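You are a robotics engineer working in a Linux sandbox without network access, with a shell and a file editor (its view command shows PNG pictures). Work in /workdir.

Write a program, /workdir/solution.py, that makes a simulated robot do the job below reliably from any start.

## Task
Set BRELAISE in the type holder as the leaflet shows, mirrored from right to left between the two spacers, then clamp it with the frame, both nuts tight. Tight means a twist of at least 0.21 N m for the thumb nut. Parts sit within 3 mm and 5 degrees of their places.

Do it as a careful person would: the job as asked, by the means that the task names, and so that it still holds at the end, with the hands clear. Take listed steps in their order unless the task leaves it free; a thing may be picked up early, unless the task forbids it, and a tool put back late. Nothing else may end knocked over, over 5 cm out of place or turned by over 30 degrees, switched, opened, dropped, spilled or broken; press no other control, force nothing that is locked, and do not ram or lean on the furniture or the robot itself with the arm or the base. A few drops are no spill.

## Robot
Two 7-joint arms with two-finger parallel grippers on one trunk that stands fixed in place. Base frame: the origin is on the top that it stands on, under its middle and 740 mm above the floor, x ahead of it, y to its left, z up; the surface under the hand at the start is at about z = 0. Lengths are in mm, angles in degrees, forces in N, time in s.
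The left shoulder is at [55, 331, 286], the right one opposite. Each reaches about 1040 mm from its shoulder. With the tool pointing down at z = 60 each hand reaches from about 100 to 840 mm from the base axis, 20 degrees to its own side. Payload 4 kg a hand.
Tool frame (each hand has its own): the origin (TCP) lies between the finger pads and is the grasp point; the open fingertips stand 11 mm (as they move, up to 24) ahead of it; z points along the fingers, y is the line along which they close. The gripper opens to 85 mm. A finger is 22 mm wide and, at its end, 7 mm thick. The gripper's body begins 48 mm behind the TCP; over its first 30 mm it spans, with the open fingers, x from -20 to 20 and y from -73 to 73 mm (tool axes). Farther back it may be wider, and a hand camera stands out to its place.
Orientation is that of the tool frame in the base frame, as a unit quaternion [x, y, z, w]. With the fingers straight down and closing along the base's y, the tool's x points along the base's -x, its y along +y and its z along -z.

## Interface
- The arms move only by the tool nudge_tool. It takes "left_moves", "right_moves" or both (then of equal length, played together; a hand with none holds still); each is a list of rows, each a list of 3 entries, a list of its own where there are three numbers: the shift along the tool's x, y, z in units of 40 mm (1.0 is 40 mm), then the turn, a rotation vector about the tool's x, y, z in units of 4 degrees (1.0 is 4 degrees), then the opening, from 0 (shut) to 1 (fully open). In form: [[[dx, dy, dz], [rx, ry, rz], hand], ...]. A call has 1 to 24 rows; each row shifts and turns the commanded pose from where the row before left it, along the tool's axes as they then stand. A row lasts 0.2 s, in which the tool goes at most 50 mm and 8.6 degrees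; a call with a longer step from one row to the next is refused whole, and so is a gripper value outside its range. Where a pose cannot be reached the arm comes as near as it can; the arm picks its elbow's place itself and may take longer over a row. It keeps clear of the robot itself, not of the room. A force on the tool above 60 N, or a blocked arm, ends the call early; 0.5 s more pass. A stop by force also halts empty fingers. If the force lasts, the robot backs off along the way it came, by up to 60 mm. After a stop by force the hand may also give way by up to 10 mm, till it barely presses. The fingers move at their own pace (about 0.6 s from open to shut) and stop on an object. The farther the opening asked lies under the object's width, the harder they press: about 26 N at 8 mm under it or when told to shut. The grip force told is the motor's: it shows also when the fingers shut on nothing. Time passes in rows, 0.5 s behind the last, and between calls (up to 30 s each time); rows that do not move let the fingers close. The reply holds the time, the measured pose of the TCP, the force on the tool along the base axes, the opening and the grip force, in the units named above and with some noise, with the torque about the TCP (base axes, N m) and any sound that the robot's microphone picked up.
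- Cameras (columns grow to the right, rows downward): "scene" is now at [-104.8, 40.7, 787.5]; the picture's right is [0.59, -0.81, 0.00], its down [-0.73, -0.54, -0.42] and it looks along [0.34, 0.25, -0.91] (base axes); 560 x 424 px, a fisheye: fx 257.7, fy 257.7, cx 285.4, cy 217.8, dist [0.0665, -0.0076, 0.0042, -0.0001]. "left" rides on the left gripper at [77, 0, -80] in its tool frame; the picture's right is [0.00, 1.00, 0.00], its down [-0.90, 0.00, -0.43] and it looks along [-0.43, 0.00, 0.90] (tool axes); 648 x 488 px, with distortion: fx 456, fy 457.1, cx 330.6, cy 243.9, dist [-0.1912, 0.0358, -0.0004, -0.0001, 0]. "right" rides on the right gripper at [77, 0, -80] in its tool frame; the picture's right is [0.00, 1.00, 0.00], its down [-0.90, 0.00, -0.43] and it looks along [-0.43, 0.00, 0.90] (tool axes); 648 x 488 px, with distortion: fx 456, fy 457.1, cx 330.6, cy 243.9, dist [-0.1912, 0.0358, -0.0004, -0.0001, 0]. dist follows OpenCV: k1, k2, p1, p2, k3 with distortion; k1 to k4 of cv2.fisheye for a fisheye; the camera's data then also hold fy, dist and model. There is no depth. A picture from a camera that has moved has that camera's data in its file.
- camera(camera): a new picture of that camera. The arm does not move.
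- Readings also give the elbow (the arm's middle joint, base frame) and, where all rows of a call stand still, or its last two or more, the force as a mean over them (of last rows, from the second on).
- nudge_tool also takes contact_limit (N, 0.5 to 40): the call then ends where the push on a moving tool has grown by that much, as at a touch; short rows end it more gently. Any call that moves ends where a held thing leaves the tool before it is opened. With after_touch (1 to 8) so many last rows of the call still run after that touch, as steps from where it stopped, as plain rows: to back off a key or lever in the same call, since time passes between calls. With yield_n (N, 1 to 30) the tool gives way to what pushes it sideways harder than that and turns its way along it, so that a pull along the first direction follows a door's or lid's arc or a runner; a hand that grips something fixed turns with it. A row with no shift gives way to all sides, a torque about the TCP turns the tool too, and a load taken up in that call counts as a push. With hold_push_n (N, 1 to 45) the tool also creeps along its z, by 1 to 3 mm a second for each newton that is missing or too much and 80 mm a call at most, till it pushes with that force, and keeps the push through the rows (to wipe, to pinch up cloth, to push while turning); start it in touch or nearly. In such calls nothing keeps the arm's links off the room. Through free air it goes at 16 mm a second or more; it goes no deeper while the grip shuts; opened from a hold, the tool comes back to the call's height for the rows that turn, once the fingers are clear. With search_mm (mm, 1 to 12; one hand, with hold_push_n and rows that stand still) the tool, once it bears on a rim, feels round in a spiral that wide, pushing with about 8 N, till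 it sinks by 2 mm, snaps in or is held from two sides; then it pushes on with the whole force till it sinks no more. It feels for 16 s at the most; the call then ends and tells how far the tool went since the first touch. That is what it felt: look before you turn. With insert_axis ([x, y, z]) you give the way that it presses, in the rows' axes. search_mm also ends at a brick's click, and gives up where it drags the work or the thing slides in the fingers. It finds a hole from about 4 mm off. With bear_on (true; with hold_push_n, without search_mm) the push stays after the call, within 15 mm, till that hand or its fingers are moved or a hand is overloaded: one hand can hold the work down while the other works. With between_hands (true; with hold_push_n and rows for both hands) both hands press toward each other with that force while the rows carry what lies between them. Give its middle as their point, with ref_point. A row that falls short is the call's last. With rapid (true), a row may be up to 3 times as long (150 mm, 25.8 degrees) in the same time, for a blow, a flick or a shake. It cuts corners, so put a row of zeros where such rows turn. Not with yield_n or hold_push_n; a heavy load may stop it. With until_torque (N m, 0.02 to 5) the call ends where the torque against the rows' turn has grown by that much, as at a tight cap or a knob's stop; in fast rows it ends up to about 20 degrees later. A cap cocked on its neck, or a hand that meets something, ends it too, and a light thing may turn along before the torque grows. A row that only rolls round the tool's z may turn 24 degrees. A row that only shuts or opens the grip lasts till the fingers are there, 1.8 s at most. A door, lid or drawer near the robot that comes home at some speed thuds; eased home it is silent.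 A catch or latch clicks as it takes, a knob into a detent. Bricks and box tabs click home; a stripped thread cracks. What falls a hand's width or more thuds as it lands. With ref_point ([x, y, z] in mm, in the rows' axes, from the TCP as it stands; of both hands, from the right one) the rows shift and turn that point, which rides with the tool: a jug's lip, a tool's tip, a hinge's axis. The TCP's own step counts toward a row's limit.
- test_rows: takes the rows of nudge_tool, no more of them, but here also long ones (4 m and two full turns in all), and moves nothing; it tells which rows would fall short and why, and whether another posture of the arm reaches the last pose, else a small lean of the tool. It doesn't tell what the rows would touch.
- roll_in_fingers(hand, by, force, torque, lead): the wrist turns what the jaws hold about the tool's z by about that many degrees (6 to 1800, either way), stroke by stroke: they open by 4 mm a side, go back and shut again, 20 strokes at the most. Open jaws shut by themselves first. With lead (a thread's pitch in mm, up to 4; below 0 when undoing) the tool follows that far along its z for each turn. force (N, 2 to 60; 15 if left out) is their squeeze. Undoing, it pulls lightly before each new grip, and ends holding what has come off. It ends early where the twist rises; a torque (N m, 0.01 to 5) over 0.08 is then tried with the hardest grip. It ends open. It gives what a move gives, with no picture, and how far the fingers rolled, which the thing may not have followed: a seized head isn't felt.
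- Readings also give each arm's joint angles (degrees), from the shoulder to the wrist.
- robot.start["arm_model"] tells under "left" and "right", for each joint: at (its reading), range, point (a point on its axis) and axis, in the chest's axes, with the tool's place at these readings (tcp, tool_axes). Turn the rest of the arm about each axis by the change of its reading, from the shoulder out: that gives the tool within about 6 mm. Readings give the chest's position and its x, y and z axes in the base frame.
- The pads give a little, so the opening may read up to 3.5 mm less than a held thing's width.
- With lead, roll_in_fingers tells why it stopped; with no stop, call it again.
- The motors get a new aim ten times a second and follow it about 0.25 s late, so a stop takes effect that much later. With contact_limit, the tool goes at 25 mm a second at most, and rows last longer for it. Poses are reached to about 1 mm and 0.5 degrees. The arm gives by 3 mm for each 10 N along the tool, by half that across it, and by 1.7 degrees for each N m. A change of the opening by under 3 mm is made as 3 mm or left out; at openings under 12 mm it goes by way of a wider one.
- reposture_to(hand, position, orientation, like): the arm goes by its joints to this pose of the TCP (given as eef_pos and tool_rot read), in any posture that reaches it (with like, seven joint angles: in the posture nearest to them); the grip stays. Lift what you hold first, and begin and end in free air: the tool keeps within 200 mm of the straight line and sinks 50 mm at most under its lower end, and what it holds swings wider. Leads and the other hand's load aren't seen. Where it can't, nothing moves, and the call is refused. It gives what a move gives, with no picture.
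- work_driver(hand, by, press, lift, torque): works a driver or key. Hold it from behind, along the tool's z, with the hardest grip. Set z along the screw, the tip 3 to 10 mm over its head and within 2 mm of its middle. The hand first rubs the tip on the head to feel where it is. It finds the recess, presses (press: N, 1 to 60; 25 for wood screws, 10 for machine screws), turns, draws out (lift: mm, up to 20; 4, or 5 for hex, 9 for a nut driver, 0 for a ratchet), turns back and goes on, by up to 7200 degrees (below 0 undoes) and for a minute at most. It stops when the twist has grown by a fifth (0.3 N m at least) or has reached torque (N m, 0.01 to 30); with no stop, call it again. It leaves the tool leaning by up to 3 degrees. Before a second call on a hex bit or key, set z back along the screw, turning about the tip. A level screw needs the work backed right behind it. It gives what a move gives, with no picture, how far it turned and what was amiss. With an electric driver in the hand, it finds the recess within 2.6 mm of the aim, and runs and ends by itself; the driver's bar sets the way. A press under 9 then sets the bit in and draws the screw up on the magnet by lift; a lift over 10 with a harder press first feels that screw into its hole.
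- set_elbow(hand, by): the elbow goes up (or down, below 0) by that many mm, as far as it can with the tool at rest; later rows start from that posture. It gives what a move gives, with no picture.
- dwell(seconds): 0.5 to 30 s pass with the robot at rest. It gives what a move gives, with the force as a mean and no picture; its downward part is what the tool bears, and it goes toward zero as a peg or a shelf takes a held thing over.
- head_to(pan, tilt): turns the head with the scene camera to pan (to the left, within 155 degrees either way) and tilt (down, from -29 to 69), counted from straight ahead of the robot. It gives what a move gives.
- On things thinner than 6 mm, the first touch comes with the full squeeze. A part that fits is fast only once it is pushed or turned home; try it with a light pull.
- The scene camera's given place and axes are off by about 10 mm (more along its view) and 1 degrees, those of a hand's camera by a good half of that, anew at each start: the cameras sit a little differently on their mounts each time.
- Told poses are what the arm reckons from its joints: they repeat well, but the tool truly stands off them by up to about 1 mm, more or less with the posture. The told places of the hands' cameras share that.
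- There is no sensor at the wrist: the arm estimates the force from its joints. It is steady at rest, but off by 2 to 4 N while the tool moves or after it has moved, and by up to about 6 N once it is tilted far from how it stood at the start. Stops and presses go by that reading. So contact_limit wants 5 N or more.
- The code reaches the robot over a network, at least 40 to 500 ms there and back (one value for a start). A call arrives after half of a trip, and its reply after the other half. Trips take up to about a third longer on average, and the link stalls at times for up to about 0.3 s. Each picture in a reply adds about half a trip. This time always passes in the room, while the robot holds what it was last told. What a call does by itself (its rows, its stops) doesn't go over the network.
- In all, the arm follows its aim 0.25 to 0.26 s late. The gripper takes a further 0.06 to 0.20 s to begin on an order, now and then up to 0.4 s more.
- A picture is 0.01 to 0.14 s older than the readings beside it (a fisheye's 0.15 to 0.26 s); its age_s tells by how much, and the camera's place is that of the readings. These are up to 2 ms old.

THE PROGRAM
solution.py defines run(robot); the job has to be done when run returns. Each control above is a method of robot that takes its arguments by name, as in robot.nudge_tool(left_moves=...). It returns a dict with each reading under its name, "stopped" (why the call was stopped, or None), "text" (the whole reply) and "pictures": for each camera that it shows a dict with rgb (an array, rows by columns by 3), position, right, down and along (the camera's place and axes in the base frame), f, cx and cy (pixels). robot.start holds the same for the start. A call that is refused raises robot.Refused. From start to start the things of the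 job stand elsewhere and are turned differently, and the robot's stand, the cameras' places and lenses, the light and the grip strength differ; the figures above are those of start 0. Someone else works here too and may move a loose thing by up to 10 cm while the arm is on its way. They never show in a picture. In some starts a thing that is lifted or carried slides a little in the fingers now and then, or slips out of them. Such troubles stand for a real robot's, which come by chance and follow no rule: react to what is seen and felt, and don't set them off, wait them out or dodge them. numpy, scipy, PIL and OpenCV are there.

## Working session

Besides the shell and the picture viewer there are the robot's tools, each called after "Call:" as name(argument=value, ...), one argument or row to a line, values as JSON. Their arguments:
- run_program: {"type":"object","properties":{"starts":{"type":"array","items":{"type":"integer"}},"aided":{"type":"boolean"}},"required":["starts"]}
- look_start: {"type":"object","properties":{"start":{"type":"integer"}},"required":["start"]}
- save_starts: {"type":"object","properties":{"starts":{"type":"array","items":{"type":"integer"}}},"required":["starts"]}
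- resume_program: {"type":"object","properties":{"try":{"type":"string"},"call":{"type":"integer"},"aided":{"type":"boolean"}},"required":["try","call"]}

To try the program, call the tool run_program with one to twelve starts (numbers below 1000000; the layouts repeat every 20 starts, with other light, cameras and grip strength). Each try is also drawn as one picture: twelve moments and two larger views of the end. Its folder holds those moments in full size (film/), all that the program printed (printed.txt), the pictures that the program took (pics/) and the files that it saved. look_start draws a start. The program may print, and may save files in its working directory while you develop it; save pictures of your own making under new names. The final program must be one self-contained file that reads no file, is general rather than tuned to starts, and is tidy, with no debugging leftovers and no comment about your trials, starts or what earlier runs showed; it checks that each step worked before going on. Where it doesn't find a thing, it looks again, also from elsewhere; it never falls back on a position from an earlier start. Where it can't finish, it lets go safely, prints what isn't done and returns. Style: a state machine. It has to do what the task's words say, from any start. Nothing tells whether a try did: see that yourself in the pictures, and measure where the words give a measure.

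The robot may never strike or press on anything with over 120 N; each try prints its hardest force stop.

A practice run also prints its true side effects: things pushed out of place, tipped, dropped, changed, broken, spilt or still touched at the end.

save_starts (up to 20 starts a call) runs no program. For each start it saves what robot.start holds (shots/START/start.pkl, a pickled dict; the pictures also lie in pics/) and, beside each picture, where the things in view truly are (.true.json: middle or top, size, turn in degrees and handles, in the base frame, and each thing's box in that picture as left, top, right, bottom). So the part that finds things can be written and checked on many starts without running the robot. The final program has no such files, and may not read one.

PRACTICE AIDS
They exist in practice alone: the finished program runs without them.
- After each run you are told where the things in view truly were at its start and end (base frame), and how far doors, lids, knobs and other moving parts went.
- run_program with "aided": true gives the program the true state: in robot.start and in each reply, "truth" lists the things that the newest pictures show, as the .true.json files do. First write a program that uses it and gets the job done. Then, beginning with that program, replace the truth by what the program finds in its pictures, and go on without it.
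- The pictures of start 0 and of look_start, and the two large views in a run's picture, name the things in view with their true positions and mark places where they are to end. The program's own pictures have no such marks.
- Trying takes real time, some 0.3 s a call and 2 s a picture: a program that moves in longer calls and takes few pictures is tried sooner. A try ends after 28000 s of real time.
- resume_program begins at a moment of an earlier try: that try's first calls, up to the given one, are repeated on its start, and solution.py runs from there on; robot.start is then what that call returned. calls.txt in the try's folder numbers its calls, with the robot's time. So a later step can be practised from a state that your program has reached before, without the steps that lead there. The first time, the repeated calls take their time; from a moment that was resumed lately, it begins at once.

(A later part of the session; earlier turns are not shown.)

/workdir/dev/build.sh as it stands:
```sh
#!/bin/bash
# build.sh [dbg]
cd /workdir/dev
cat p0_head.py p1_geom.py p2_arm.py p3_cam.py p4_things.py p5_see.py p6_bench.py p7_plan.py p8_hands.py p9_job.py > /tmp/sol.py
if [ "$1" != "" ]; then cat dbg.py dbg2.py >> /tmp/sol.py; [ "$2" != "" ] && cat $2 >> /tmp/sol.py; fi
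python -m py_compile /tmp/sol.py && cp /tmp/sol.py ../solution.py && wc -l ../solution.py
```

```bash
cd /workdir/dev; cat p8_hands.py p9_job.py
```

```text
# ---------------------------------------------------------------------------------------------
# Skills of the working hand
# ---------------------------------------------------------------------------------------------

SAFE_HEIGHT = 52.0      # above every part that may lie about unseen
UNSEEN_PARTS = Thing(Shape("unseen", [slab(3000, 3000, 0, 34)], None), np.eye(4))
TIGHT_TORQUE = 0.21     # the least that counts as tight
NUT_TORQUE, NUT_LEAD = 0.4, 1.0
UNSEEN_ROOM = Boxes([slab(400, 1600, 0, 280, x=560)])


class Hands:
    """One arm works while the other is parked beside the table."""

    def __init__(self, robot):
        self.link = Link(robot)
        self.arms = left, right = [Arm(self.link, name) for name in ("left", "right")]
        left.other, right.other = right, left
        self.arm = left
        self.bench = None
        self.held = None    # the part in the fingers, with its pose in the tool frame
        self.looks = []     # where the camera stood when it looked for something

    def hold(self, part):
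        self.held = part
        self.arm.load = part and load_spheres(part.shape, part.pose)

    def holds(self):
        return self.held is not None and self.arm.width() > 6

    def aloft(self, arm, tool):
        """A pose, raised until hand and load clear what may lie on the table."""
        spheres = hand_spheres(round(max(arm.opening, arm.width()), 1))
        spheres = spheres if arm.load is None else np.vstack([spheres, arm.load])
        lowest = (apply(tool, spheres[:, :3])[:, 2] - spheres[:, 3]).min()
        return shift(z=max(SAFE_HEIGHT - lowest, 0)) @ tool

    def rise(self, arm):
        """Go straight up into the clear, as far as the arm can."""
        tool = self.aloft(arm, arm.aim)
        why = arm.line(tool, step=14) if tool[2, 3] > arm.aim[2, 3] + 1 else None
        arm.expect(why != "out of reach" and why)

    def go(self, tool, arm=None):
        """Rise, travel and come down to a pose."""
        arm = arm or self.arm
        distance, angle = gap(arm.aim, tool)
        if distance > 20 or angle > 12:
            self.rise(arm)
            arm.travel(self.aloft(arm, tool), self.bench.boxes(extra=[UNSEEN_PARTS]))
        arm.move(tool)

    def park(self, arm):
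        if arm.parked:
            return
        if self.bench:
            self.go(arm.parking, arm)
        else:
            arm.move(shift(z=max(350 - arm.aim[2, 3], 0)) @ arm.aim)
            arm.travel(arm.parking, UNSEEN_ROOM)
        arm.parked = True

    def engage(self, arm):
        self.park(arm.other)
        self.arm, arm.parked = arm, False
        if not arm.camera.calibrated:
            self.calibrate()
        return arm

    def calibrate(self):
        """Find the place of the hand's camera from its fingers, seen against bare table."""
        arm, boxes = self.arm, self.bench.boxes(extra=[UNSEEN_PARTS])
        for x, y, _ in self.bench.spots(70, [arm.shoulder + [400, 0, 0], self.bench.holder.middle()])[:8]:
            tools = shift(x, y, 105) @ turn(Z, range(0, 360, 30)) @ DOWN @ shift(55)
            angles, fits = arm.inverse(tools)
            for k in np.argsort(strain(angles) + np.abs(angles - arm.angles()).max(1)):
                if fits[k] and arm.room(angles[k], boxes, FULL_OPENING) > 0:
                    self.go(tools[k])
                    shots = []
                    for opening in (FULL_OPENING, 38):
                        arm.grip(opening, 4)
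                        shots.append((self.link.picture(arm.name), arm.width()))
                    if arm.camera.calibrate(shots):
                        return
                    break
        raise Trouble(f"the {arm.name} camera doesn't show its fingers plainly")

    def survey(self, pan, tilt):
        """The head's view of the table."""
        self.link.call("head_to", pan=pan, tilt=tilt)
        self.link.call("dwell", seconds=0.5)
        picture = self.link.picture("scene")
        view = View(picture, told_pose(picture))
        view.hide_capsules(self.arm.body() + self.arm.capsules() + self.arm.other.capsules())
        return view

    def observe(self):
        """Take a picture with the working hand, and bring what is known up to date."""
        arm = self.arm
        view = arm.camera.view(self.link.picture(arm.name), arm.pose(), arm.width())
        view.hide_capsules(arm.body() + arm.other.capsules())
        if self.held:
            self.hold(see_held(view, self.held) or self.held)
            for box in Thing(self.held.shape, view.tool @ self.held.pose).boxes(0.5):
                view.hide(corners_of([box]))
        self.bench.update(view)
        return view

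    def look_at(self, point, distance=320, slant=0):
        """Observe a point from a side not tried lately. Returns the view, or None if no camera gets one."""
        leans = [np.eye(4)] + [turn(Z, side) @ turn(Y, tilt) @ turn(Z, -side)
                               for tilt in (18, 36) for side in range(0, 360, 45)]
        turns = np.vstack([lean @ turn(Z, range(0, 360, 20)) @ DOWN for lean in leans])
        options = []
        for arm in self.arms:
            cameras = turns @ arm.camera.mount
            sights = cameras[:, :3, :3] @ [0, -0.12, 1]
            eyes = point - distance * sights
            tools = turns.copy()
            tools[:, :3, 3] = eyes - cameras[:, :3, 3]
            angles, fits = arm.inverse(tools)
            slants = np.degrees(np.arccos(np.clip(-sights[:, 2], -1, 1)))
            cost = 0.5 * np.abs(angles - arm.angles()).max(1) + tilt_of(tools) + 0.05 * (slants - slant) ** 2
            cost += strain(angles) + 60 * (arm is not self.arm) + 3 * np.maximum(np.abs(angles[:, 0]) - 105, 0)
            for age, eye in enumerate(self.looks[:-9:-1]):
                cost += np.maximum(0.4 * distance + 3 * slant - norm(eyes - eye, axis=1), 0) * (1.5 if age < 2 else 0.3)
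            options += [(cost[k], arm, tools[k], angles[k], eyes[k]) for k in np.flatnonzero(fits & (slants < 46))]
        boxes = self.bench.boxes(extra=[UNSEEN_PARTS])
        for _, arm, tool, angles, eye in sorted(options, key=first_of):
            sight = np.linspace(eye, point, 30)
            open_sight = min((to_segment(sight, a, b) - radius).min() for a, b, radius in arm.body()) > 15
            if open_sight and arm.room(angles, boxes, FULL_OPENING) > 5:
                self.engage(arm)
                arm.opening = FULL_OPENING
                self.go(tool)
                self.looks.append(eye)
                return self.observe()
        return None

    def look_round(self, point, distance):
        """Views of a point from three sides, brought into line with one another by the holder where it shows."""
        views = [(self.look_at(point, distance, 32), self.bench.holder.pose) for _ in range(3)]
        views = [(view, holder) for view, holder in views if view]
        if len(views) < 2:
            raise Trouble("no camera gets a look there")
        for view, holder in views if apart(shift(*point), self.bench.holder.pose) < 60 else ():
            view.camera = self.bench.holder.pose @ inv(holder) @ view.camera
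        return [view for view, _ in views]

    def tool_for(self, where):
        """The tool's pose that puts the held part at a pose on the holder."""
        return self.bench.holder.pose @ where @ inv(self.held.pose)

    def miss(self, where):
        """How the held part stands off a pose on the holder, along and about the holder's axes."""
        return untwist(inv(self.bench.holder.pose @ where) @ self.arm.pose() @ self.held.pose)

    def align(self, where, tolerance):
        """Bring the held part to a pose on the holder, by pictures and the arm's readings."""
        for _ in range(3):
            self.arm.move(self.tool_for(where), step=10)
            before = self.tool_for(where)
            self.watch()
            if max(gap(before, self.tool_for(where))) < 1.5:
                break
        self.steer(where, tolerance)

    def watch(self):
        """Observe while mounting a part; the holder has to show."""
        self.observe()
        if self.bench.holder.doubt:
            raise Trouble("the type holder isn't where it was")
        if not self.holds():
            raise Trouble(f"the {name_of(self.held.shape)} has slipped out of the fingers")

    def steer(self, where, tolerance):
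        """Make up for what the arm falls short of a pose on the holder."""
        goal = self.bench.holder.pose @ where
        for _ in range(4):
            miss = self.miss(where)
            if (np.abs(miss) < tolerance).all():
                return
            self.arm.move(goal @ twist(-0.7 * miss) @ inv(goal) @ self.arm.aim)

    def shift_by(self, x=0.0, y=0.0, z=0.0):
        """Shift gently along the holder's axes; the arm gives way to what it meets."""
        total = self.bench.holder.pose[:3, :3] @ [x, y, z]
        self.arm.expect(self.arm.line(shift(*total) @ self.arm.aim, 2.5))

    def lower(self, depth, wiggle):
        """Go straight down, or down a helix of this radius to feel for a close fit."""
        count, start = int(np.ceil(depth / (0.35 if wiggle else 2.5))), self.arm.aim
        helix = [shift(wiggle * np.cos(k), wiggle * np.sin(k), -depth * k / count) @ start for k in range(1, count)]
        self.arm.expect(self.arm.follow(helix + [shift(z=-depth) @ start]))

    def roll(self, degrees):
        """Turn a nut clockwise with the fingers. Returns whether the twist rose to the tightening torque."""
        arm = self.arm
        reply = self.link.call("roll_in_fingers", hand=arm.name, by=degrees, force=15, torque=NUT_TORQUE, lead=NUT_LEAD)
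        arm.aim, arm.opening = arm.pose(), arm.width()
        why = reply["stopped"] or ""
        slipped = re.search(r"at about ([\d.]+) N m", why)
        return "torque asked" in why or bool(slipped) and float(slipped[1]) > 1.5 * TIGHT_TORQUE

    def release(self, spare):
        """Open the fingers a little and draw back along them."""
        arm = self.arm
        arm.grip(arm.width() + spare, 3)
        self.hold(None)
        why = arm.line(arm.aim @ shift(z=-HOVER), step=14)
        arm.expect(why != "out of reach" and why)

    def retreat(self):
        """Leave an awkward posture for an easy one, high above the table."""
        arm = self.arm
        outward = (arm.aim[:3, 3] - arm.shoulder) * [1, 1, 0]
        spot = arm.shoulder * [1, 1, 0] + outward / norm(outward) * np.clip(norm(outward), 380, 560)
        arm.line(shift(z=max(130 - arm.aim[2, 3], 0)) @ arm.aim, step=14)
        ready = flat(*spot[:2], 330, np.degrees(np.arctan2(outward[1], outward[0])) + 180) @ DOWN
        arm.reposture(arm.inverse(ready)[0])


# ---------------------------------------------------------------------------------------------
# The job, as a state machine
# ---------------------------------------------------------------------------------------------

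MOST_TROUBLES, MOST_STATES = 12, 260    # in any one step, before the job is given up
WIGGLES = (0.0, 0.0, 1.3, 2.2)


class State(Enum):
    SURVEY = auto()         # find the table and the large things with the head
    CHOOSE = auto()         # decide what to do next
    SEARCH = auto()         # look for the next part with a hand's camera
    STUDY = auto()          # look from several sides at what one view leaves in doubt
    APPROACH = auto()       # go above a part and look at it closely
    GRASP = auto()
    SET_DOWN = auto()       # stand the held part on a clear spot, to take it anew
    SET_BLOCK = auto()
    LAY_FRAME = auto()
    START_NUT = auto()
    CHECK = auto()          # see that the part just let go sits in its place
    INSPECT = auto()        # go over the whole holder: before it is clamped, and after a mishap
    TIGHTEN = auto()
    RECOVER = auto()
    FINISH = auto()
    DONE = auto()


class Job:
    """Each state is a method that returns the next state. Any trouble leads to RECOVER."""

    def __init__(self, robot):
        self.robot = robot
        self.hands = Hands(robot)
        self.bench = self.planner = self.move = None
        self.trying = []                # the arm and the tool's pose that the present step aims at
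        self.last_seen = None           # where the search for the next part begins
        self.suspect = None             # the point to study
        self.lost = []                  # the shapes of parts that may have fallen on the holder
        self.in_doubt = False           # whether the mounted parts may have been disturbed
        self.nuts = {}                  # for the step of each started nut: the twists that it still has to bear
        self.trays_seen = set()
        self.troubles, self.states = Counter(), Counter()
        self.given_up = False

    def run(self, state=State.SURVEY):
        while state is not State.DONE:
            self.states[self.step] += 1
            if self.states[self.step] > MOST_STATES or self.troubles[self.step] > MOST_TROUBLES:
                self.given_up = True
            if self.given_up and state is not State.FINISH and not self.hands.holds():
                state = State.FINISH
            try:
                state = getattr(self, state.name.lower())()
            except (Trouble, self.robot.Refused) as trouble:
                print(f"{state.name}: {trouble}")
                self.troubles[self.step] += 1
                state = State.FINISH if self.given_up else State.RECOVER

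    @property
    def step(self):
        return len(self.bench.mounted) if self.bench else 0

    @property
    def place(self):
        """The part of this step, at its pose on the holder."""
        return place_of(self.step)

    @property
    def goal(self):
        """The same in the base frame."""
        return Thing(self.place.shape, self.bench.holder.pose @ self.place.pose)

    def survey(self):
        hands = self.hands
        for arm in hands.arms:
            hands.park(arm)
        for pan, tilt in ((0, 62), (25, 58), (-25, 58), (0, 48), (50, 62), (-50, 62)):
            table, things = read_scene(hands.survey(pan, tilt))
            if any(thing.shape is HOLDER for thing in things):
                self.bench = hands.bench = Bench(table, things)
                self.planner = Planner(self.bench, hands.arms)
                return State.CHOOSE
        raise Trouble("the type holder isn't to be seen")

    def choose(self):
        bench = self.bench
        self.trying = []
        if bench.holder.doubt:
            self.hands.look_at(bench.holder.middle(), 290)
            return State.CHOOSE
        strays = [part for part in bench.in_the_way() if part.shape in STEPS[self.step:] or self.step <= len(ROW)]
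        if self.lost or not strays and (self.in_doubt or self.step == len(ROW) and not bench.row_proved):
            return State.INSPECT
        if any(self.nuts.values()):
            return State.TIGHTEN
        if self.step == len(STEPS):
            return State.FINISH
        parts, goal = (strays[:1], None) if strays else (self.candidates(), self.goal)
        if not parts:
            return State.SEARCH
        for thing in bench.loose:
            if thing.guessed and min(norm(thing.middle() - part.middle()) for part in parts) < 45:
                self.suspect = thing.middle()
                return State.STUDY
        for tray in bench.doubtful_beside(parts + [self.goal]):
            if tray.shape not in self.trays_seen:
                self.trays_seen.add(tray.shape)
                self.hands.look_at(tray.middle(), 330)
                return State.CHOOSE
        self.move = self.planner.best_move(parts, goal, self.hands.arm)
        if not self.move:
            bench.mistrust(parts)
            raise Trouble(f"no hand can take the {name_of(parts[0].shape)} where it lies")
        return State.APPROACH

    def candidates(self):
        """The loose parts that may be the one for this step."""
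        shape = self.place.shape
        parts = [part for part in self.bench.loose if part.shape is shape]
        if not parts and shape.name in LETTERS:
            parts = [part for part in self.bench.loose if part.shape in UNREAD and not part.upright()]
        return parts

    def search(self):
        bench = self.bench
        home = bench.large.get(TYPE_TRAY if self.place.shape in ROW else CLAMP_TRAY, bench.holder)
        near = home.middle() if self.last_seen is None else self.last_seen
        self.suspect = bench.next_hint(near)
        if self.suspect is not None:
            return State.STUDY
        point = bench.next_unseen(near)
        if point is None:
            bench.forget_seen()
            self.lost = [self.place.shape]
            raise Trouble(f"the {name_of(self.place.shape)} isn't to be seen")
        self.hands.look_at(point)
        return State.CHOOSE

    def study(self):
        self.bench.study(self.hands.look_round(self.suspect, 200), self.suspect)
        return State.CHOOSE

    def approach(self):
        move, hands = self.move, self.hands
        self.last_seen, self.trying = move.part.middle(), [(move.arm, move.tool())]
        arm = hands.engage(move.arm)
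        arm.opening = move.opening
        hands.go(move.tool() @ shift(z=-HOVER))
        hands.observe()
        part = self.bench.again(move.part)
        if not part:
            self.bench.forget_seen()
            return State.CHOOSE
        move.part = part
        clearance = self.planner.clearance(arm, move.tool(), move.grasp.width, move.opening, self.bench.boxes([part]))
        return State.GRASP if clearance > -0.3 else State.CHOOSE

    def grasp(self):
        move, hands, arm = self.move, self.hands, self.hands.arm
        tool = move.tool()
        arm.move(tool @ shift(z=-32), step=14)
        if arm.line(tool, step=5, contact_limit=10):
            self.bench.mistrust([move.part])
            raise Trouble(f"the fingers met something beside the {name_of(move.part.shape)}")
        arm.grip(0)
        for _ in range(2):
            if move.mounts and move.part.shape in ROW and abs(arm.width() - FOOT) < 2:
                arm.grip(move.opening)
                arm.line(shift(z=1.5) @ arm.aim)
                arm.grip(0)
        self.bench.loose.remove(move.part)
        if not -5 < arm.width() - move.grasp.width < (3 if move.mounts else 7):
            self.bench.forget_seen()
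            raise Trouble(f"the fingers missed the {name_of(move.part.shape)}")
        hands.hold(Thing(move.part.shape, centred(inv(arm.pose()) @ move.part.pose, inv(move.grasp.tool))))
        arm.move(raised(arm.aim, move.part), step=12)
        if not move.mounts:
            return State.SET_DOWN
        return {FRAME: State.LAY_FRAME, NUT: State.START_NUT}.get(move.part.shape, State.SET_BLOCK)

    def set_down(self):
        hands, arm = self.hands, self.hands.arm
        wanted = self.step < len(STEPS) and hands.held.shape is self.place.shape
        ways = self.planner.mountings(self.goal) if wanted else []
        goal = None
        for _ in range(4):
            if not hands.holds():
                raise Trouble(f"the {name_of(hands.held.shape)} has slipped out of the fingers")
            if goal and self.bench.boxes().distance(goal.corners()).min() > 10:
                break
            part = Thing(hands.held.shape, arm.pose() @ hands.held.pose)
            grasp = Grasp(inv(hands.held.pose), arm.width(), 0)
            plan = self.planner.stage(arm, part, grasp, ways, rests_for(part))
            if not plan:
                raise Trouble(f"there is no room to set down the {name_of(part.shape)}")
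            landing, goal = plan
            self.trying = [(arm, landing @ grasp.tool)]
            hands.go(raised(landing @ grasp.tool, Thing(part.shape, landing)))
            hands.observe()
        tool = landing @ inv(hands.held.pose)
        arm.move(shift(z=14) @ tool, step=14)
        arm.line(shift(z=-3) @ tool, step=3, contact_limit=8)
        self.bench.loose.append(goal)
        self.last_seen = goal.middle()
        hands.release(12)
        hands.observe()
        return State.CHOOSE

    def set_block(self):
        """Lower the block into the channel a little to the left of its place, and slide it up to the row."""
        hands, place, row = self.hands, self.place, self.bench.mounted
        last = self.step == len(ROW) - 1
        space = (3.0 if last else 5.0) + (max(place_of(self.step - 1).pose[0, 3] - row[-1].pose[0, 3], 0) if row else 0)
        beside = shift(-space) @ place.pose
        hands.go(hands.tool_for(shift(z=CARRY_HEIGHT - CHANNEL_FLOOR) @ beside))
        hands.watch()
        hands.align(shift(z=HOLDER_TOP + 4 - CHANNEL_FLOOR) @ beside, [1.2, 0.35, 1.2, 1, 1.5, 0.7])
        self.in_doubt = True
        if last:
            hands.shift_by(x=space + 1.2)
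        for wiggle in WIGGLES:
            hands.lower(9, wiggle)
            if hands.arm.lag()[2] < 2:
                break
            hands.shift_by(z=9)
        else:
            raise Trouble(f"the {name_of(place.shape)} doesn't go into the channel")
        miss = hands.miss(place.pose)
        hands.shift_by(x=(0 if last else 2.5) - miss[0], z=1.5 - miss[2])
        hands.shift_by(z=-3)
        if np.abs(hands.miss(place.pose)[:3]).max() > 3:
            raise Trouble(f"the {name_of(place.shape)} doesn't seat")
        return self.let_go(9)

    def lay_frame(self):
        """Lower the frame onto the studs, over the heads of the blocks, and onto their shoulders."""
        hands, place = self.hands, self.place
        tolerance = [0.5, 0.35, 1.2, 0.7, 0.5, 0.2]
        heights = [STUD_TOP + 3 - HOLDER_TOP, 14, 6, 0]
        hands.go(hands.tool_for(shift(z=35) @ place.pose))
        hands.watch()
        hands.align(shift(z=heights[0]) @ place.pose, tolerance)
        self.in_doubt = True
        for high, low in zip(heights, heights[1:]):
            for wiggle in WIGGLES:
                hands.lower(hands.miss(place.pose)[2] - low + (low == 0), wiggle)
                hands.watch()
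                miss = hands.miss(shift(z=low) @ place.pose)
                if miss[2] + STUD_PLACE * np.radians(abs(miss[4])) < 2.5:
                    break
                hands.shift_by(z=high - low)
                hands.align(shift(z=high) @ place.pose, tolerance)
            else:
                raise Trouble("the frame doesn't go down")
        return self.let_go(12)

    def start_nut(self):
        """Set the nut on its stud and give it a first turn."""
        hands, arm, bench = self.hands, self.hands.arm, self.bench
        _, tool = self.planner.rolling(arm, self.goal.pose, mounting_grasps(NUT)[0], bench.boxes())
        spin = yaw_of(inv(bench.holder.pose) @ tool @ hands.held.pose)
        over = shift(z=STUD_TOP + 3 - self.place.pose[2, 3]) @ self.place.pose @ turn(Z, spin)
        hands.go(hands.tool_for(shift(z=20) @ over))
        hands.watch()
        hands.align(over, [0.5, 0.5, 1.2, 1, 1, 9])
        if gap(hands.held.pose, inv(mounting_grasps(NUT)[0].tool))[0] > 5:
            raise Trouble("the nut has slid in the fingers")
        hands.shift_by(z=-6)
        if arm.lag()[2] < 1:
            hands.shift_by(z=-4)
        hands.roll(3 * 144)
        return self.let_go(2)

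    def let_go(self, spare):
        self.bench.mounted.append(self.place)
        self.hands.release(spare)
        return State.CHECK

    def check(self):
        bench, step = self.bench, self.step - 1
        self.in_doubt = not bench.see_mounted([self.hands.observe()], step) or bool(bench.holder.doubt)
        if STEPS[step] is NUT:
            self.nuts = {**dict.fromkeys(self.nuts, 1), step: 2}
        self.last_seen = None
        bench.forget_seen()
        return State.CHOOSE

    def inspect(self):
        """Find what has fallen on the holder; with nothing in the way, see that each mounted part is in its place."""
        bench = self.bench
        views = self.hands.look_round(bench.holder.pose[:3, 3] + [0, 0, HOLDER_TOP], 250)
        unclamped = range(self.step) if self.step <= len(ROW) else [self.step - 1]
        missing = [step for step in unclamped if not bench.see_mounted(views, step)]
        lost, self.lost = set(self.lost), []
        for shape in lost & {SPACER, NUT}:
            bench.search_holder(views, shape)
        self.suspect = bench.stray_brass(views) if lost - {SPACER, FRAME, NUT} else None
        if self.suspect is not None:
            return State.STUDY
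        if bench.holder.doubt or missing and bench.in_the_way():
            return State.CHOOSE
        if missing:
            views = self.hands.look_round(bench.on_holder()[missing[0]].middle(), 200)
            missing = [step for step in missing if not bench.see_mounted(views, step)]
        if missing:
            self.last_seen = bench.on_holder()[missing[0]].middle()
            self.lost = [STEPS[step] for step in missing]
            self.nuts = {step: twists for step, twists in self.nuts.items() if step < missing[0]}
            bench.unmount(missing)
            bench.forget_seen()
            raise Trouble(f"the {name_of(STEPS[missing[0]])} isn't in its place")
        self.in_doubt, bench.row_proved = False, self.step >= len(ROW)
        return State.CHOOSE

    def tighten(self):
        """Turn a nut until it bears the tightening torque, and see that it then lies on the frame."""
        hands, bench = self.hands, self.bench
        step = max(step for step, twists in self.nuts.items() if twists)
        seat = bench.holder.pose @ place_of(step).pose
        arm, tool = self.planner.roller(seat, hands.arm)
        hands.engage(arm)
        arm.opening = 2 * NUT_RADIUS + 14
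        hands.go(shift(z=HOVER) @ tool)
        self.in_doubt = not bench.see_mounted([hands.observe()], step)
        if bench.holder.doubt:
            raise Trouble("the type holder isn't where it was")
        height = bench.mounted[step].pose[2, 3] - place_of(step).pose[2, 3]
        stud = bench.holder.pose @ shift(z=max(height, 0)) @ place_of(step).pose
        tool = shift(*stud[:3, 3] - seat[:3, 3]) @ tool
        arm.move(shift(z=22) @ tool, step=14)
        arm.expect(arm.line(tool, step=5, contact_limit=10))
        twisted = hands.roll(10 * 144)
        hands.release(2)
        if twisted and self.nuts[step] == 1 and height > 2.5 and not self.in_doubt:
            raise Trouble("the nut binds before it reaches the frame")
        self.nuts[step] = self.nuts[step] - 1 if twisted else 2
        return State.CHOOSE

    def recover(self):
        hands, arm = self.hands, self.hands.arm
        if not self.bench:
            return State.SURVEY
        self.planner.failed += [*self.trying, (arm, arm.aim)]
        self.trying = []
        arm.follow([arm.aim] * 3)
        if hands.held and apart(arm.aim, self.bench.holder.pose) < 260:
            self.in_doubt, self.lost = True, [hands.held.shape] + [SPACER] * (hands.holds() and self.step < len(ROW))
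        if hands.held and not hands.holds():
            self.last_seen = arm.aim[:3, 3] * [1, 1, 0]
            self.bench.forget_seen()
            hands.hold(None)
        if not hands.held and arm.aim[2, 3] < 85:
            hands.release(9)
        hands.rise(arm)
        if np.abs(arm.angles() - arm.inverse(arm.aim, arm.angles())[0]).max() > 30 or not arm.inverse(arm.aim)[1]:
            hands.retreat()
        if not hands.held:
            arm.grip(FULL_OPENING, 4)
        hands.observe()
        return State.SET_DOWN if hands.held else State.CHOOSE

    def finish(self):
        hands, arm = self.hands, self.hands.arm
        for shape in STEPS[self.step:]:
            print(f"Not done: the {name_of(shape)} isn't mounted")
        for _ in filter(None, self.nuts.values()):
            print("Not done: a nut isn't tight")
        try:
            if hands.holds():
                arm.line(shift(z=-arm.aim[2, 3]) @ arm.aim, step=5, contact_limit=8)
            if hands.holds() or arm.aim[2, 3] < 85:
                hands.release(9)
            hands.park(arm)
        except (Trouble, self.robot.Refused):
            arm.line(shift(z=100) @ arm.aim)
        return State.DONE


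def run(robot):
    Job(robot).run()
```

```bash
cd /workdir/dev; ./build.sh; cat p2_arm.py; cat dbg.py dbg2.py inject.py scr.py
```

```text
2671 ../solution.py
# ---------------------------------------------------------------------------------------------
# The arms: shape, reach and motion
# ---------------------------------------------------------------------------------------------

FULL_OPENING = 85.0
JOINT_LIMITS = np.array([160, 120, 175, 141.5, 150, 112, 158])
STRAIGHTEST_ELBOW = 24
BODY_MARGIN = 12.5
STRAY = 130.0   # how far a load may freely swing off the straight line
MAST = [((0, 0, 0), (0, 0, 12), 45), ((-25, 0, 85), (35, 0, 85), 28), ((0, 0, 100), (-160, 0, 750), 28)]


class Trouble(Exception):
    """A step did not work out as planned."""


def fingertip(opening):
    """How far the fingertips stand ahead of the TCP; the fingers swing on a four-bar linkage."""
    return np.sqrt(57.15 ** 2 - (opening / 2 - 6) ** 2) - 32.45


@lru_cache(256)
def hand_spheres(opening):
    """The hand as spheres (x, y, z, radius, margin) in the tool frame."""
    tip, half = fingertip(opening), opening / 2
    finger = [(x, half + 3.2, tip - back, 3.3, 0) for x in (-7.7, -2.6, 2.6, 7.7) for back in (8, 14, 22, 33)]
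    finger += [(x, half + 3.2, tip - 3.3, 3.3, 0) for x in (-6.4, 0, 6.4)]
    finger += [(x, half + y, tip - back, 1, 0) for x in (-10, 10) for y in (1, 5.5) for back in (4.5, 9, 15)]
    finger += [(x, half + 8.5, tip - back, 5.5, 0) for x in (-2.5, 2.5) for back in (11, 19, 28)]
    finger += [(x, half + 7, tip - 44, 9, 1) for x in (-11, 11)]
    finger += [(x, half + 23, tip - 48, 10, 1) for x in (-5, 5)]
    finger += [(0, 50 + 0.15 * opening, back, 13, 1) for back in (-48, -68, -88)] + [(0, 20, -62, 22, 1)]
    finger = np.array(finger)
    body = [(0, 0, -105, 40, 0), (0, 0, -140, 41, 0), (-36, -13, -87, 18, 0), (-36, 13, -87, 18, 0), (81, 0, -89, 22, 4)]
    body += [(54, y, -148, 19, 1) for y in (-30, 0, 30)]
    return np.vstack([finger, finger * [1, -1, 1, 1, 1], body])


class Arm:
    """One arm. Plans keep the elbow straight above the line from shoulder to wrist."""

    def __init__(self, link, name):
        self.link, self.name = link, name
        start = link.reading
        model = start["arm_model"][name]
        point = np.array(model["point"] + [model["tcp"]]) + start["chest position"]
        axis = np.array(model["axis"])
        self.shoulder = np.array([*point[0, :2], point[1, 2]])
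        links = [(point[end] - point[end - 2]) @ axis[end - 1] for end in (3, 5, 7)]
        self.upper, self.fore, self.hand = np.abs(links)
        self.sign = np.ones(7)
        self.sign[::2] = np.sign([axis[0, 2], *links])
        self.side = np.sign(self.shoulder[1])
        self.aim = self.pose()
        self.opening = FULL_OPENING
        self.camera = HandCamera(start["pictures"][name], self.aim)
        self.load = None
        self.parking = shift(*self.shoulder[:2]) @ turn(Z, 80 * self.side) @ flat(380, 0, 300, 180) @ DOWN
        self.parked = False
        self.other = None

    def read(self, what):
        return np.array(self.link.reading[f"{self.name}_{what}"], float)

    def pose(self):
        return pose(Rotation.from_quat(self.read("tool_rot")).as_matrix(), self.read("eef_pos"))

    def angles(self):
        return self.read("joint angles") * self.sign

    def width(self):
        return float(self.read("gripper_width"))

    def forward(self, angles):
        """Elbow, wrist and tool pose at these joint angles."""
        a = np.moveaxis(angles, -1, 0)
        elbow = shift(*self.shoulder) @ turn(Z, a[0]) @ turn(Y, a[1]) @ shift(z=self.upper)
        wrist = elbow @ turn(Z, a[2]) @ turn(Y, a[3]) @ shift(z=self.fore)
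        tool = wrist @ turn(Z, a[4]) @ turn(Y, a[5]) @ turn(Z, a[6] + 180) @ shift(z=self.hand)
        return elbow[..., :3, 3], wrist[..., :3, 3], tool

    def inverse(self, tools, like=None):
        """Joint angles for tool poses, and whether they lie well within the joints' ranges."""
        tools = np.asarray(tools)
        reach = tools[..., :3, 3] - self.hand * tools[..., :3, 2] - self.shoulder
        bend = np.arccos(np.clip(((reach ** 2).sum(-1) - self.upper ** 2 - self.fore ** 2)
                                 / (2 * self.upper * self.fore), -1, 1))
        lean = (np.arctan2(norm(reach[..., :2], axis=-1), reach[..., 2])
                - np.arctan2(self.fore * np.sin(bend), self.upper + self.fore * np.cos(bend)))
        a1, a2, a4 = np.degrees([np.arctan2(reach[..., 1], reach[..., 0]), lean, bend])
        rest = turn(Y, -a2 - a4) @ turn(Z, -a1) @ tools @ turn(Z, 180)
        a5, a6, a7 = np.degrees([np.arctan2(rest[..., 1, 2], rest[..., 0, 2]),
                                 np.arccos(np.clip(rest[..., 2, 2], -1, 1)),
                                 np.arctan2(rest[..., 2, 1], -rest[..., 2, 0])])
        plain = np.stack([a1, a2, 0 * a1, a4, a5, a6, a7], -1)
        flipped = np.stack([a1, a2, 0 * a1, a4, wrap(a5 + 180), -a6, wrap(a7 + 180)], -1)
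        if like is None:
            flip = np.abs(a5) > 90
        else:
            flip = np.abs(flipped - like).sum(-1) < np.abs(plain - like).sum(-1)
        angles = np.where(flip[..., None], flipped, plain)
        fits = (np.abs(angles) <= JOINT_LIMITS).all(-1) & (a4 > STRAIGHTEST_ELBOW)
        return angles, fits & (norm(reach[..., :2], axis=-1) > 110)

    def reaches(self, stroke):
        """Whether the arm can follow strokes (..., poses, 4, 4) in one posture; also the first angles."""
        angles, fits = self.inverse(stroke)
        smooth = np.ptp(angles, axis=-2).max(-1) < 50
        handy = (np.abs(angles[..., 4]) < 82) & (np.abs(angles[..., 5]) > 10)
        return (fits & handy).all(-1) & smooth, angles[..., 0, :]

    def capsules(self, parked=False):
        """The arm as it now stands, or as it stands when parked, as capsules (from, to, radius)."""
        angles = self.inverse(self.parking)[0] if parked else self.angles()
        elbow, wrist, tool = self.forward(angles)
        housing = apply(shift(*self.shoulder) @ turn(Z, angles[0]), [(0, -15, 0), (0, 15, 0)])
        across = apply(tool, [(0, -45, -50), (0, 45, -50), (-20, 0, -110), (60, 0, -110), (0, 0, -60)])
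        return [(*housing, 47), (self.shoulder, elbow, 50), (elbow, wrist, 48), (wrist, across[4], 46),
                (across[0], across[1], 32), (across[2], across[3], 50), (across[4], tool[:3, 3], 45)]

    @cached_property
    def parked_capsules(self):
        return self.capsules(parked=True)[:3]

    def body(self):
        columns = [(arm.shoulder * [1, 1, 0], arm.shoulder, 46) for arm in (self, self.other)]
        return columns + [(np.array(a, float), np.array(b, float), radius) for a, b, radius in MAST]

    def room(self, angles, boxes, opening, load=None, now=False):
        """The least room that arm, hand and load have; the other arm is taken as parked unless `now`."""
        elbow, wrist, tool = self.forward(np.atleast_2d(angles))
        spheres = hand_spheres(round(opening, 1))
        count = len(spheres)
        if load is not None:
            spheres = np.vstack([spheres, load])
        hand = apply(tool, spheres[:, :3])
        links = [apply(tool, [(0, 0, -self.hand * k) for k in (0.6, 0.73, 0.86, 1)])]
        links += [(wrist + (elbow - wrist) * k)[:, None] for k in np.linspace(0.15, 1, 7)]
        points = np.concatenate([hand] + links, 1)
        radius = np.r_[spheres[:, 3], [44] * 3, [47] * 8]
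        margin = np.r_[spheres[:, 4], [10] * 11]
        free = np.minimum(boxes.distance(points.reshape(-1, 3)).reshape(points.shape[:2]), points[..., 2])
        least = (free - radius - margin).min()
        for a, b, size in self.body() + (self.other.capsules() if now else self.other.parked_capsules):
            least = min(least, (to_segment(points, a, b) - radius).min() - size - BODY_MARGIN)
        own = to_segment(hand[:, :count], self.shoulder, elbow[:, None]) - radius[:count]
        return min(least, own.min() - 48 - BODY_MARGIN)

    def rows(self, poses):
        rows, last = [], self.aim
        for tool in poses:
            step = untwist(inv(last) @ tool)
            rows.append([(step[:3] / 40).tolist(), (step[3:] / 4).tolist(), self.opening / FULL_OPENING])
            last = tool
        return rows

    def follow(self, poses, **options):
        """Go through these poses, one a row. Returns why the arm stopped early, or None."""
        for first in range(0, len(poses), 24):
            part = poses[first:first + 24]
            reply = self.link.call("nudge_tool", **{f"{self.name}_moves": self.rows(part)}, **options)
            why = reply["stopped"] or ("out of reach" if "out of reach" in reply["text"] else None)
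            self.aim = self.pose() if why else part[-1]
            if why:
                return why
        return None

    def line(self, tool, step=25.0, rest=0, **options):
        """Go straight to a pose, at most `step` mm a row, and stand still for `rest` rows."""
        distance, angle = gap(self.aim, tool)
        count = max(1, int(np.ceil(max(distance / step, angle / 8))))
        return self.follow(between(self.aim, tool, count) + [tool] * rest, **options)

    def move(self, tool, step=25.0):
        """Go straight to a pose, where nothing should be in the way."""
        if max(gap(self.aim, tool)) > 0.05:
            self.expect(self.line(tool, step))
            self.expect(norm(self.lag()) > 4.5 and "something is in its way")

    def lag(self):
        """How far the hand stands off its aim; it gives way to what it presses on."""
        return self.pose()[:3, 3] - self.aim[:3, 3]

    def expect(self, why):
        if why:
            raise Trouble(f"the {self.name} hand was stopped: {why}")

    def grip(self, opening, rest=1):
        self.opening = float(np.clip(opening, 0, FULL_OPENING))
        return self.follow([self.aim] * rest)

    def path(self, corners):
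        """Joint angles along a way by the joints, eased at both ends, a row's worth apart."""
        legs = []
        for a, b in zip(corners, corners[1:]):
            fine = a + (b - a) * np.linspace(0, 1, 25)[:, None]
            tools = self.forward(fine)[2]
            distance, angle = np.max([gap(p, q) for p, q in zip(tools, tools[1:])], 0) * 24
            count = int(np.ceil(max(distance / (46 if self.load is None else 24), angle / 8, np.abs(b - a).max() / 10, 1)))
            speed = np.r_[0.5, np.ones(count), 0.4, 0.15]
            legs.append(a + (b - a) * (np.cumsum(speed) / speed.sum())[:, None])
        return legs

    def ways(self, here, goal):
        """Ways by the joints from one posture to another, each as its corners, the plain ones first."""
        ends = self.forward(np.array([here, goal]))[2]
        share = np.linspace(0, 1, 5)[1:-1, None]
        ways = [[here, goal]]
        for rise in (35, 80, 150, 240):
            (up, over), fits = self.inverse(shift(z=rise) @ ends, np.array([here, goal]))
            if fits.all():
                ways += [[here, *by, goal] for by in ([(up + over) / 2], [up], [over], [up, over])]
            by = here + (goal - here) * share
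            for _ in range(8):
                tools = self.forward(by)[2]
                tools[:, :3, 3] = ends[0, :3, 3] + share * (ends[1] - ends[0])[:3, 3] + [0, 0, rise]
                by[:, :4] = self.inverse(tools)[0][:, :4]
            ways += [[here, *by, goal]] * int(by[:, 3].min() > STRAIGHTEST_ELBOW)
        chance = np.random.default_rng(0)
        for spread in np.linspace(0.3, 1.5, 150):
            swerve = chance.normal([0, -10, 0, 0, 0, 0, 0], [25, 15, 0, 20, 20, 20, 50])
            ways.append([here, here + (goal - here) * chance.random(7) + spread * swerve, goal])
        return [way for way in ways if all((np.abs(by) < JOINT_LIMITS).all() for by in way[1:-1])]

    def route(self, goal, boxes):
        """Corners, in joint angles, of a clear way from here to the goal. A load keeps near the straight line."""
        here = self.inverse(self.aim, self.angles())[0]
        opening = max(self.opening, self.width())
        slack = min(0.0, self.room(np.array([here, goal]), boxes, opening, self.load, now=True))

        def clear(a, b):
            span = max(np.abs(b - a)[:4].max() / 1.5, np.abs(b - a)[4:].max() / 4)
            return self.room(np.linspace(a, b, int(span) + 3), boxes, opening, self.load, now=True) >= slack - 0.5

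        def straying(way):
            points = self.forward(np.vstack([np.linspace(a, b, 5) for a, b in zip(way, way[1:])]))[2][:, :3, 3]
            return max(to_segment(points, points[0], points[-1]).max(), STRAY)

        if clear(here, goal) and (self.load is None or straying([here, goal]) <= STRAY):
            return [here, goal]
        ways = self.ways(here, goal)
        for way in ways if self.load is None else sorted(ways, key=straying):
            if all(clear(a, b) for a, b in zip(way, way[1:])):
                return way
        raise Trouble(f"no clear way for the {self.name} hand")

    def reposture(self, angles):
        tool = self.forward(angles)[2]
        try:
            reply = self.link.call("reposture_to", hand=self.name, position=tool[:3, 3].tolist(),
                                   orientation=Rotation.from_matrix(tool[:3, :3]).as_quat().tolist(),
                                   like=(angles * self.sign).tolist())
        except self.link.robot.Refused:
            return "out of reach"
        self.aim = self.pose() if reply["stopped"] else tool
        return reply["stopped"]

    def travel(self, tool, boxes):
        """Go to a pose on a clear way, and end in the planned posture."""
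        goal, _ = self.inverse(tool)
        corners = self.route(goal, boxes)
        if np.abs(self.angles() - corners[0]).max() > 30:
            self.reposture(corners[0])
        why, legs = None, self.path(corners)
        way = np.vstack(legs)
        if np.abs(way[:, 5]).min() > 14 and np.abs(way[:, 6]).max() < 165:
            why = self.follow(list(self.forward(way)[2]) + [tool])
        else:
            for leg in legs:
                parts = int(np.ceil(np.abs(leg[-1] - leg[0])[:6].max() / 60)) or 1
                for part in np.array_split(leg, parts):
                    why = why or self.reposture(part[-1])
        if why in (None, "out of reach") and (why or np.abs(self.angles() - goal).max() > 22):
            why = self.reposture(goal) and why
        self.expect(why)
        if norm(self.lag()) > 1.3:
            self.aim = self.pose()


class Link:
    """The calls to the robot, with the newest readings."""

    def __init__(self, robot):
        self.robot, self.reading = robot, robot.start

    def call(self, control, **arguments):
        reply = getattr(self.robot, control)(**arguments)
        if "clock" in reply:
            self.reading = reply
        return reply

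    def picture(self, camera):
        return self.call("camera", camera=camera)["pictures"][camera]


import pickle as _pk, time as _tm
_LOG=open('log.txt','w'); _T0=_tm.time()
np.set_printoptions(suppress=True,linewidth=200,precision=2)
def P(*a): print('%4d'%(_tm.time()-_T0),*a,file=_LOG,flush=True)
_call=Link.call
_N=[0]
def _dcall(self,control,**k):
    _N[0]+=1
    try: r=_call(self,control,**k)
    except Exception as e:
        P('#%d'%_N[0],control,'REFUSED',e); raise
    if control=='camera':
        p=dict(r['pictures'][k['camera']]); p['truth']=r.get('truth'); p['reading']={a:b for a,b in self.reading.items() if a not in ('pictures','text','truth','arm_model')}
        p['rgb']=cv2.imencode('.png',np.ascontiguousarray(p['rgb']))[1]
        p['extra']=_EXTRA()
        _pk.dump(p,open('p%04d_%s.pkl'%(_N[0],k['camera']),'wb')); P('#%d'%_N[0],'camera',k['camera'])
    elif 'clock' in r:
        h=k.get('hand') or ('left' if 'left_moves' in k else 'right')
        ex=[l for l in r['text'].split('\n') if not l.startswith(('stops so far','left_','right_','chest','head','clock','right joints','left joints'))]
        P('#%d'%_N[0],'t%.0f'%r['clock'],control.split('_')[0],h[0],len(k.get(h+'_moves',[])),{a:b for a,b in k.items() if a not in ('hand','position','orientation','like',h+'_moves')} or '',r[h+'_eef_pos'],'F',r[h+'_ft_force'],'w',r[h+'_gripper_width'],'J',[int(v) for v in r[h+'_joint angles']],('STOP '+str(r['stopped'])) if r['stopped'] else '',ex or '')
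    return r
Link.call=_dcall
def _EXTRA(): return None

_JOB=[None]
_init=Job.__init__
def _i(self,robot):
    _init(self,robot); _JOB[0]=self
Job.__init__=_i
def _snap():
    j=_JOB[0]; b=j.bench
    th=lambda t:(t.shape.name,t.shape.width,t.pose,t.doubt,t.guessed)
    return dict(cams={a.name:(a.camera.told,a.camera.mount,a.camera.calibrated,a.camera.white) for a in j.hands.arms},
        held=j.hands.held and th(j.hands.held),
        bench=b and dict(table=b.table,large=[th(t) for t in b.large.values()],loose=[th(t) for t in b.loose],mounted=[th(t) for t in b.mounted],proved=b.row_proved,rough={k.name:v for k,v in b.rough.items()}))
_EXTRA=_snap
def _wrap(name):
    f=getattr(Job,name)
    def g(self):
        P('==',name.upper(),'step',self.step,'@%d'%_N[0]); _save(self,name)
        try: r=f(self)
        except Exception as e:
            P('!!',type(e).__name__,e)
            if not isinstance(e,Trouble):
                import traceback; P(traceback.format_exc())
            raise
        if r is State.APPROACH:
            m=self.move; P('   move',m.arm.name,m.part.shape.name,m.part.middle(),'yaw %.0f'%yaw_of(m.part.pose),'mounts',m.mounts,'tilt %.0f open %.0f cost %.0f'%(tilt_of(m.tool()),m.opening,m.cost))
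        return r
    setattr(Job,name,g)
for _s in State:
    if hasattr(Job,_s.name.lower()): _wrap(_s.name.lower())
_obs=Hands.observe
def _o(self,*a,**k):
    h0=self.held; H0=self.bench.holder.pose; v=_obs(self,*a,**k)
    d=untwist(inv(H0)@self.bench.holder.pose)
    P('   holder',self.bench.holder.pose[:2,3],'%.2f'%yaw_of(self.bench.holder.pose),'d',d[[0,1,5]],'LOST'*bool(self.bench.holder.doubt),'loose',''.join((t.shape.name[0] if t.upright() else '('+t.shape.name[0]+')')+'?'*t.guessed for t in self.bench.loose),'h%d'%len(self.bench.hints),
      *(('held d',untwist(inv(shift(*apply(h0.pose,[h0.shape.middle])[0]))@self.held.pose@inv(h0.pose)@shift(*apply(h0.pose,[h0.shape.middle])[0]))) if h0 and self.held else ()))
    return v
Hands.observe=_o
_miss=Hands.miss
def _m(self,w):
    r=_miss(self,w); P('   miss',r,'aim-pose',self.arm.aim[:3,3]-self.arm.pose()[:3,3]); return r
Hands.miss=_m
_sm=Bench.see_mounted
def _s2(self,v,i):
    r=_sm(self,v,i); P('   mounted',self.mounted[i].shape.name,np.round(untwist(inv(place_of(i).pose)@self.mounted[i].pose),1) if r else 'NO'); return r
Bench.see_mounted=_s2
_cal=HandCamera.calibrate
def _c(self,shots):
    r=_cal(self,shots); P('   calib',r,untwist(inv(self.told)@self.mount),self.white); return r
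HandCamera.calibrate=_c
import io as _io, base64 as _b64, zlib as _zl
_SH={(s.name,s.width):s for s in [*LETTERS.values(),SPACER,*UNREAD,HOLDER,FRAME,NUT,LEAFLET,TYPE_TRAY,CLAMP_TRAY,CLOTH_TRAY]}
class _Pk(_pk.Pickler):
    def persistent_id(s,o):
        j=_JOB[0]
        if o is j.robot: return ('robot',)
        if o is j.hands.link: return ('link',)
        if isinstance(o,Shape): return ('shape',o.name,o.width)
        if isinstance(o,State): return ('state',o.name)
        if isinstance(o,type) and globals().get(o.__name__) is o and o.__module__==Job.__module__: return ('cls',o.__name__)
def _save(job,name):
    with open('s%04d_%s.st'%(_N[0],name),'wb') as f: _Pk(f).dump(job)
def _load(robot,data):
    link=Link(robot)
    class U(_pk.Unpickler):
        def persistent_load(s,k): return {'robot':lambda:robot,'link':lambda:link,'shape':lambda:_SH[k[1:]],'state':lambda:State[k[1]],'cls':lambda:globals()[k[1]]}[k[0]]()
    j=U(_io.BytesIO(_zl.decompress(_b64.b64decode(data)))).load(); _JOB[0]=j; return j

def _desc(t): return '%s%g [%.0f %.0f %.0f] tilt %.0f'%(t.shape.name,t.shape.width,*t.middle(),np.degrees(np.arccos(np.clip(t.pose[2,2],-1,1))))
_TRUTH=[[]]
_pic=Link.picture
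def _p2(self,camera):
    r=self.call("camera",camera=camera); _TRUTH[0]=(r.get('truth') or [])+_TRUTH[0][:80]; return r["pictures"][camera]
Link.picture=_p2
_idf=identify
def identify(views,shapes,places,spread,others):
    t0=_tm.time(); r=_idf(views,shapes,places,spread,others); c=r.middle() if r else np.mean(places,0)
    tr=[q for q in _TRUTH[0] if any(w in q['name'] for w in ('block','spacer','nut')) and norm((c-q['centre'])[:2])<(12 if r else 25)][:1]
    P('   identify',len(places),np.round(np.mean(places,0)),'->',r and _desc(r),'TRUE',[(q['name'][:8],q['centre'],q['tilt']) for q in tr],'%.0fs'%(_tm.time()-t0)); return r
identify=identify

_RNG=[None]; _DROPS=[0]; _ARMED=[None]
_PROB=0.22; _MOST=4
_go=Hands.go
def _g(self,tool,arm=None):
    if _RNG[0] is None: _RNG[0]=np.random.default_rng(int(abs(self.bench.holder.pose[0,3])*1000)%100000)
    import inspect as _in
    who=_in.stack()[1].function
    if self.held and who in ('set_block','start_nut','lay_frame') and _DROPS[0]<_MOST+2*(who!='set_block') and _RNG[0].random()<_PROB*(1+(who!='set_block')):
        _ARMED[0]=float(np.clip(_RNG[0].random()*2.2-1.1,0,1)); _DROPS[0]+=1
    try: return _go(self,tool,arm)
    finally: _ARMED[0]=None
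Hands.go=_g
_fo=Arm.follow
def _f(self,poses,**k):
    if _ARMED[0] is None or len(poses)<5: return _fo(self,poses,**k)
    n=int(_ARMED[0]*len(poses)); _ARMED[0]=None; poses=list(poses)+[poses[-1]]*3
    if n==0: poses=[self.aim]*3
    if n>18: _fo(self,poses[:n-6]); poses=poses[n-6:]; n=6
    rows=self.rows(poses[:n+3])
    for r in rows[n:]: r[2]=min((self.width()+8)/85,1)
    P('!! INJECT drop')
    self.link.call('nudge_tool',**{self.name+'_moves':rows}); self.aim=poses[:n+3][-1]; _fo(self,[self.aim]*4)
    return 'injected drop'
Arm.follow=_f

_rf=rests_for; _PH=[0]; _T=[None]
def rests_for(part):
    if part.shape is NUT and _PH[0]==0:
        return [turn(Y,90)] if part.upright() else [turn(Y,180)]
    return _rf(part)
Job.step=property(lambda s:11)
def _ch(self):
    b=self.bench; self.trying=[]
    if b.holder.doubt: self.hands.look_at(b.holder.middle(),290); return State.CHOOSE
    parts=self.candidates()
    if _T[0] is not None: parts=[p for p in parts if norm(p.middle()-_T[0])>25]
    elif len(parts)>1: _T[0]=parts[1].middle(); parts=parts[:1]
    if not parts: return State.SEARCH
    for thing in b.loose:
        if thing.guessed and min(norm(thing.middle()-part.middle()) for part in parts)<45:
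            self.suspect=thing.middle(); return State.STUDY
    for tray in b.doubtful_beside(parts):
        if tray.shape not in self.trays_seen:
            self.trays_seen.add(tray.shape); self.hands.look_at(tray.middle(),330); return State.CHOOSE
    tr=[(q['centre'],q['tilt']) for q in _TRUTH[0] if 'nut' in q['name'] and norm((parts[0].middle()-q['centre'])[:2])<40][:1]
    print(_N[0],_PH[0],_desc(parts[0]),tr)
    if _PH[0]==0 and parts[0].pose[2,2]<-0.9: _PH[0]=1
    self.move=self.planner.best_move(parts[:1],self.goal if _PH[0] else None,self.hands.arm)
    if not self.move: b.mistrust(parts); raise Trouble('no hand')
    if self.move.mounts: print('OK'); return State.DONE
    return State.APPROACH
Job.choose=_ch; _wrap('choose')
MOST_STATES=70
```

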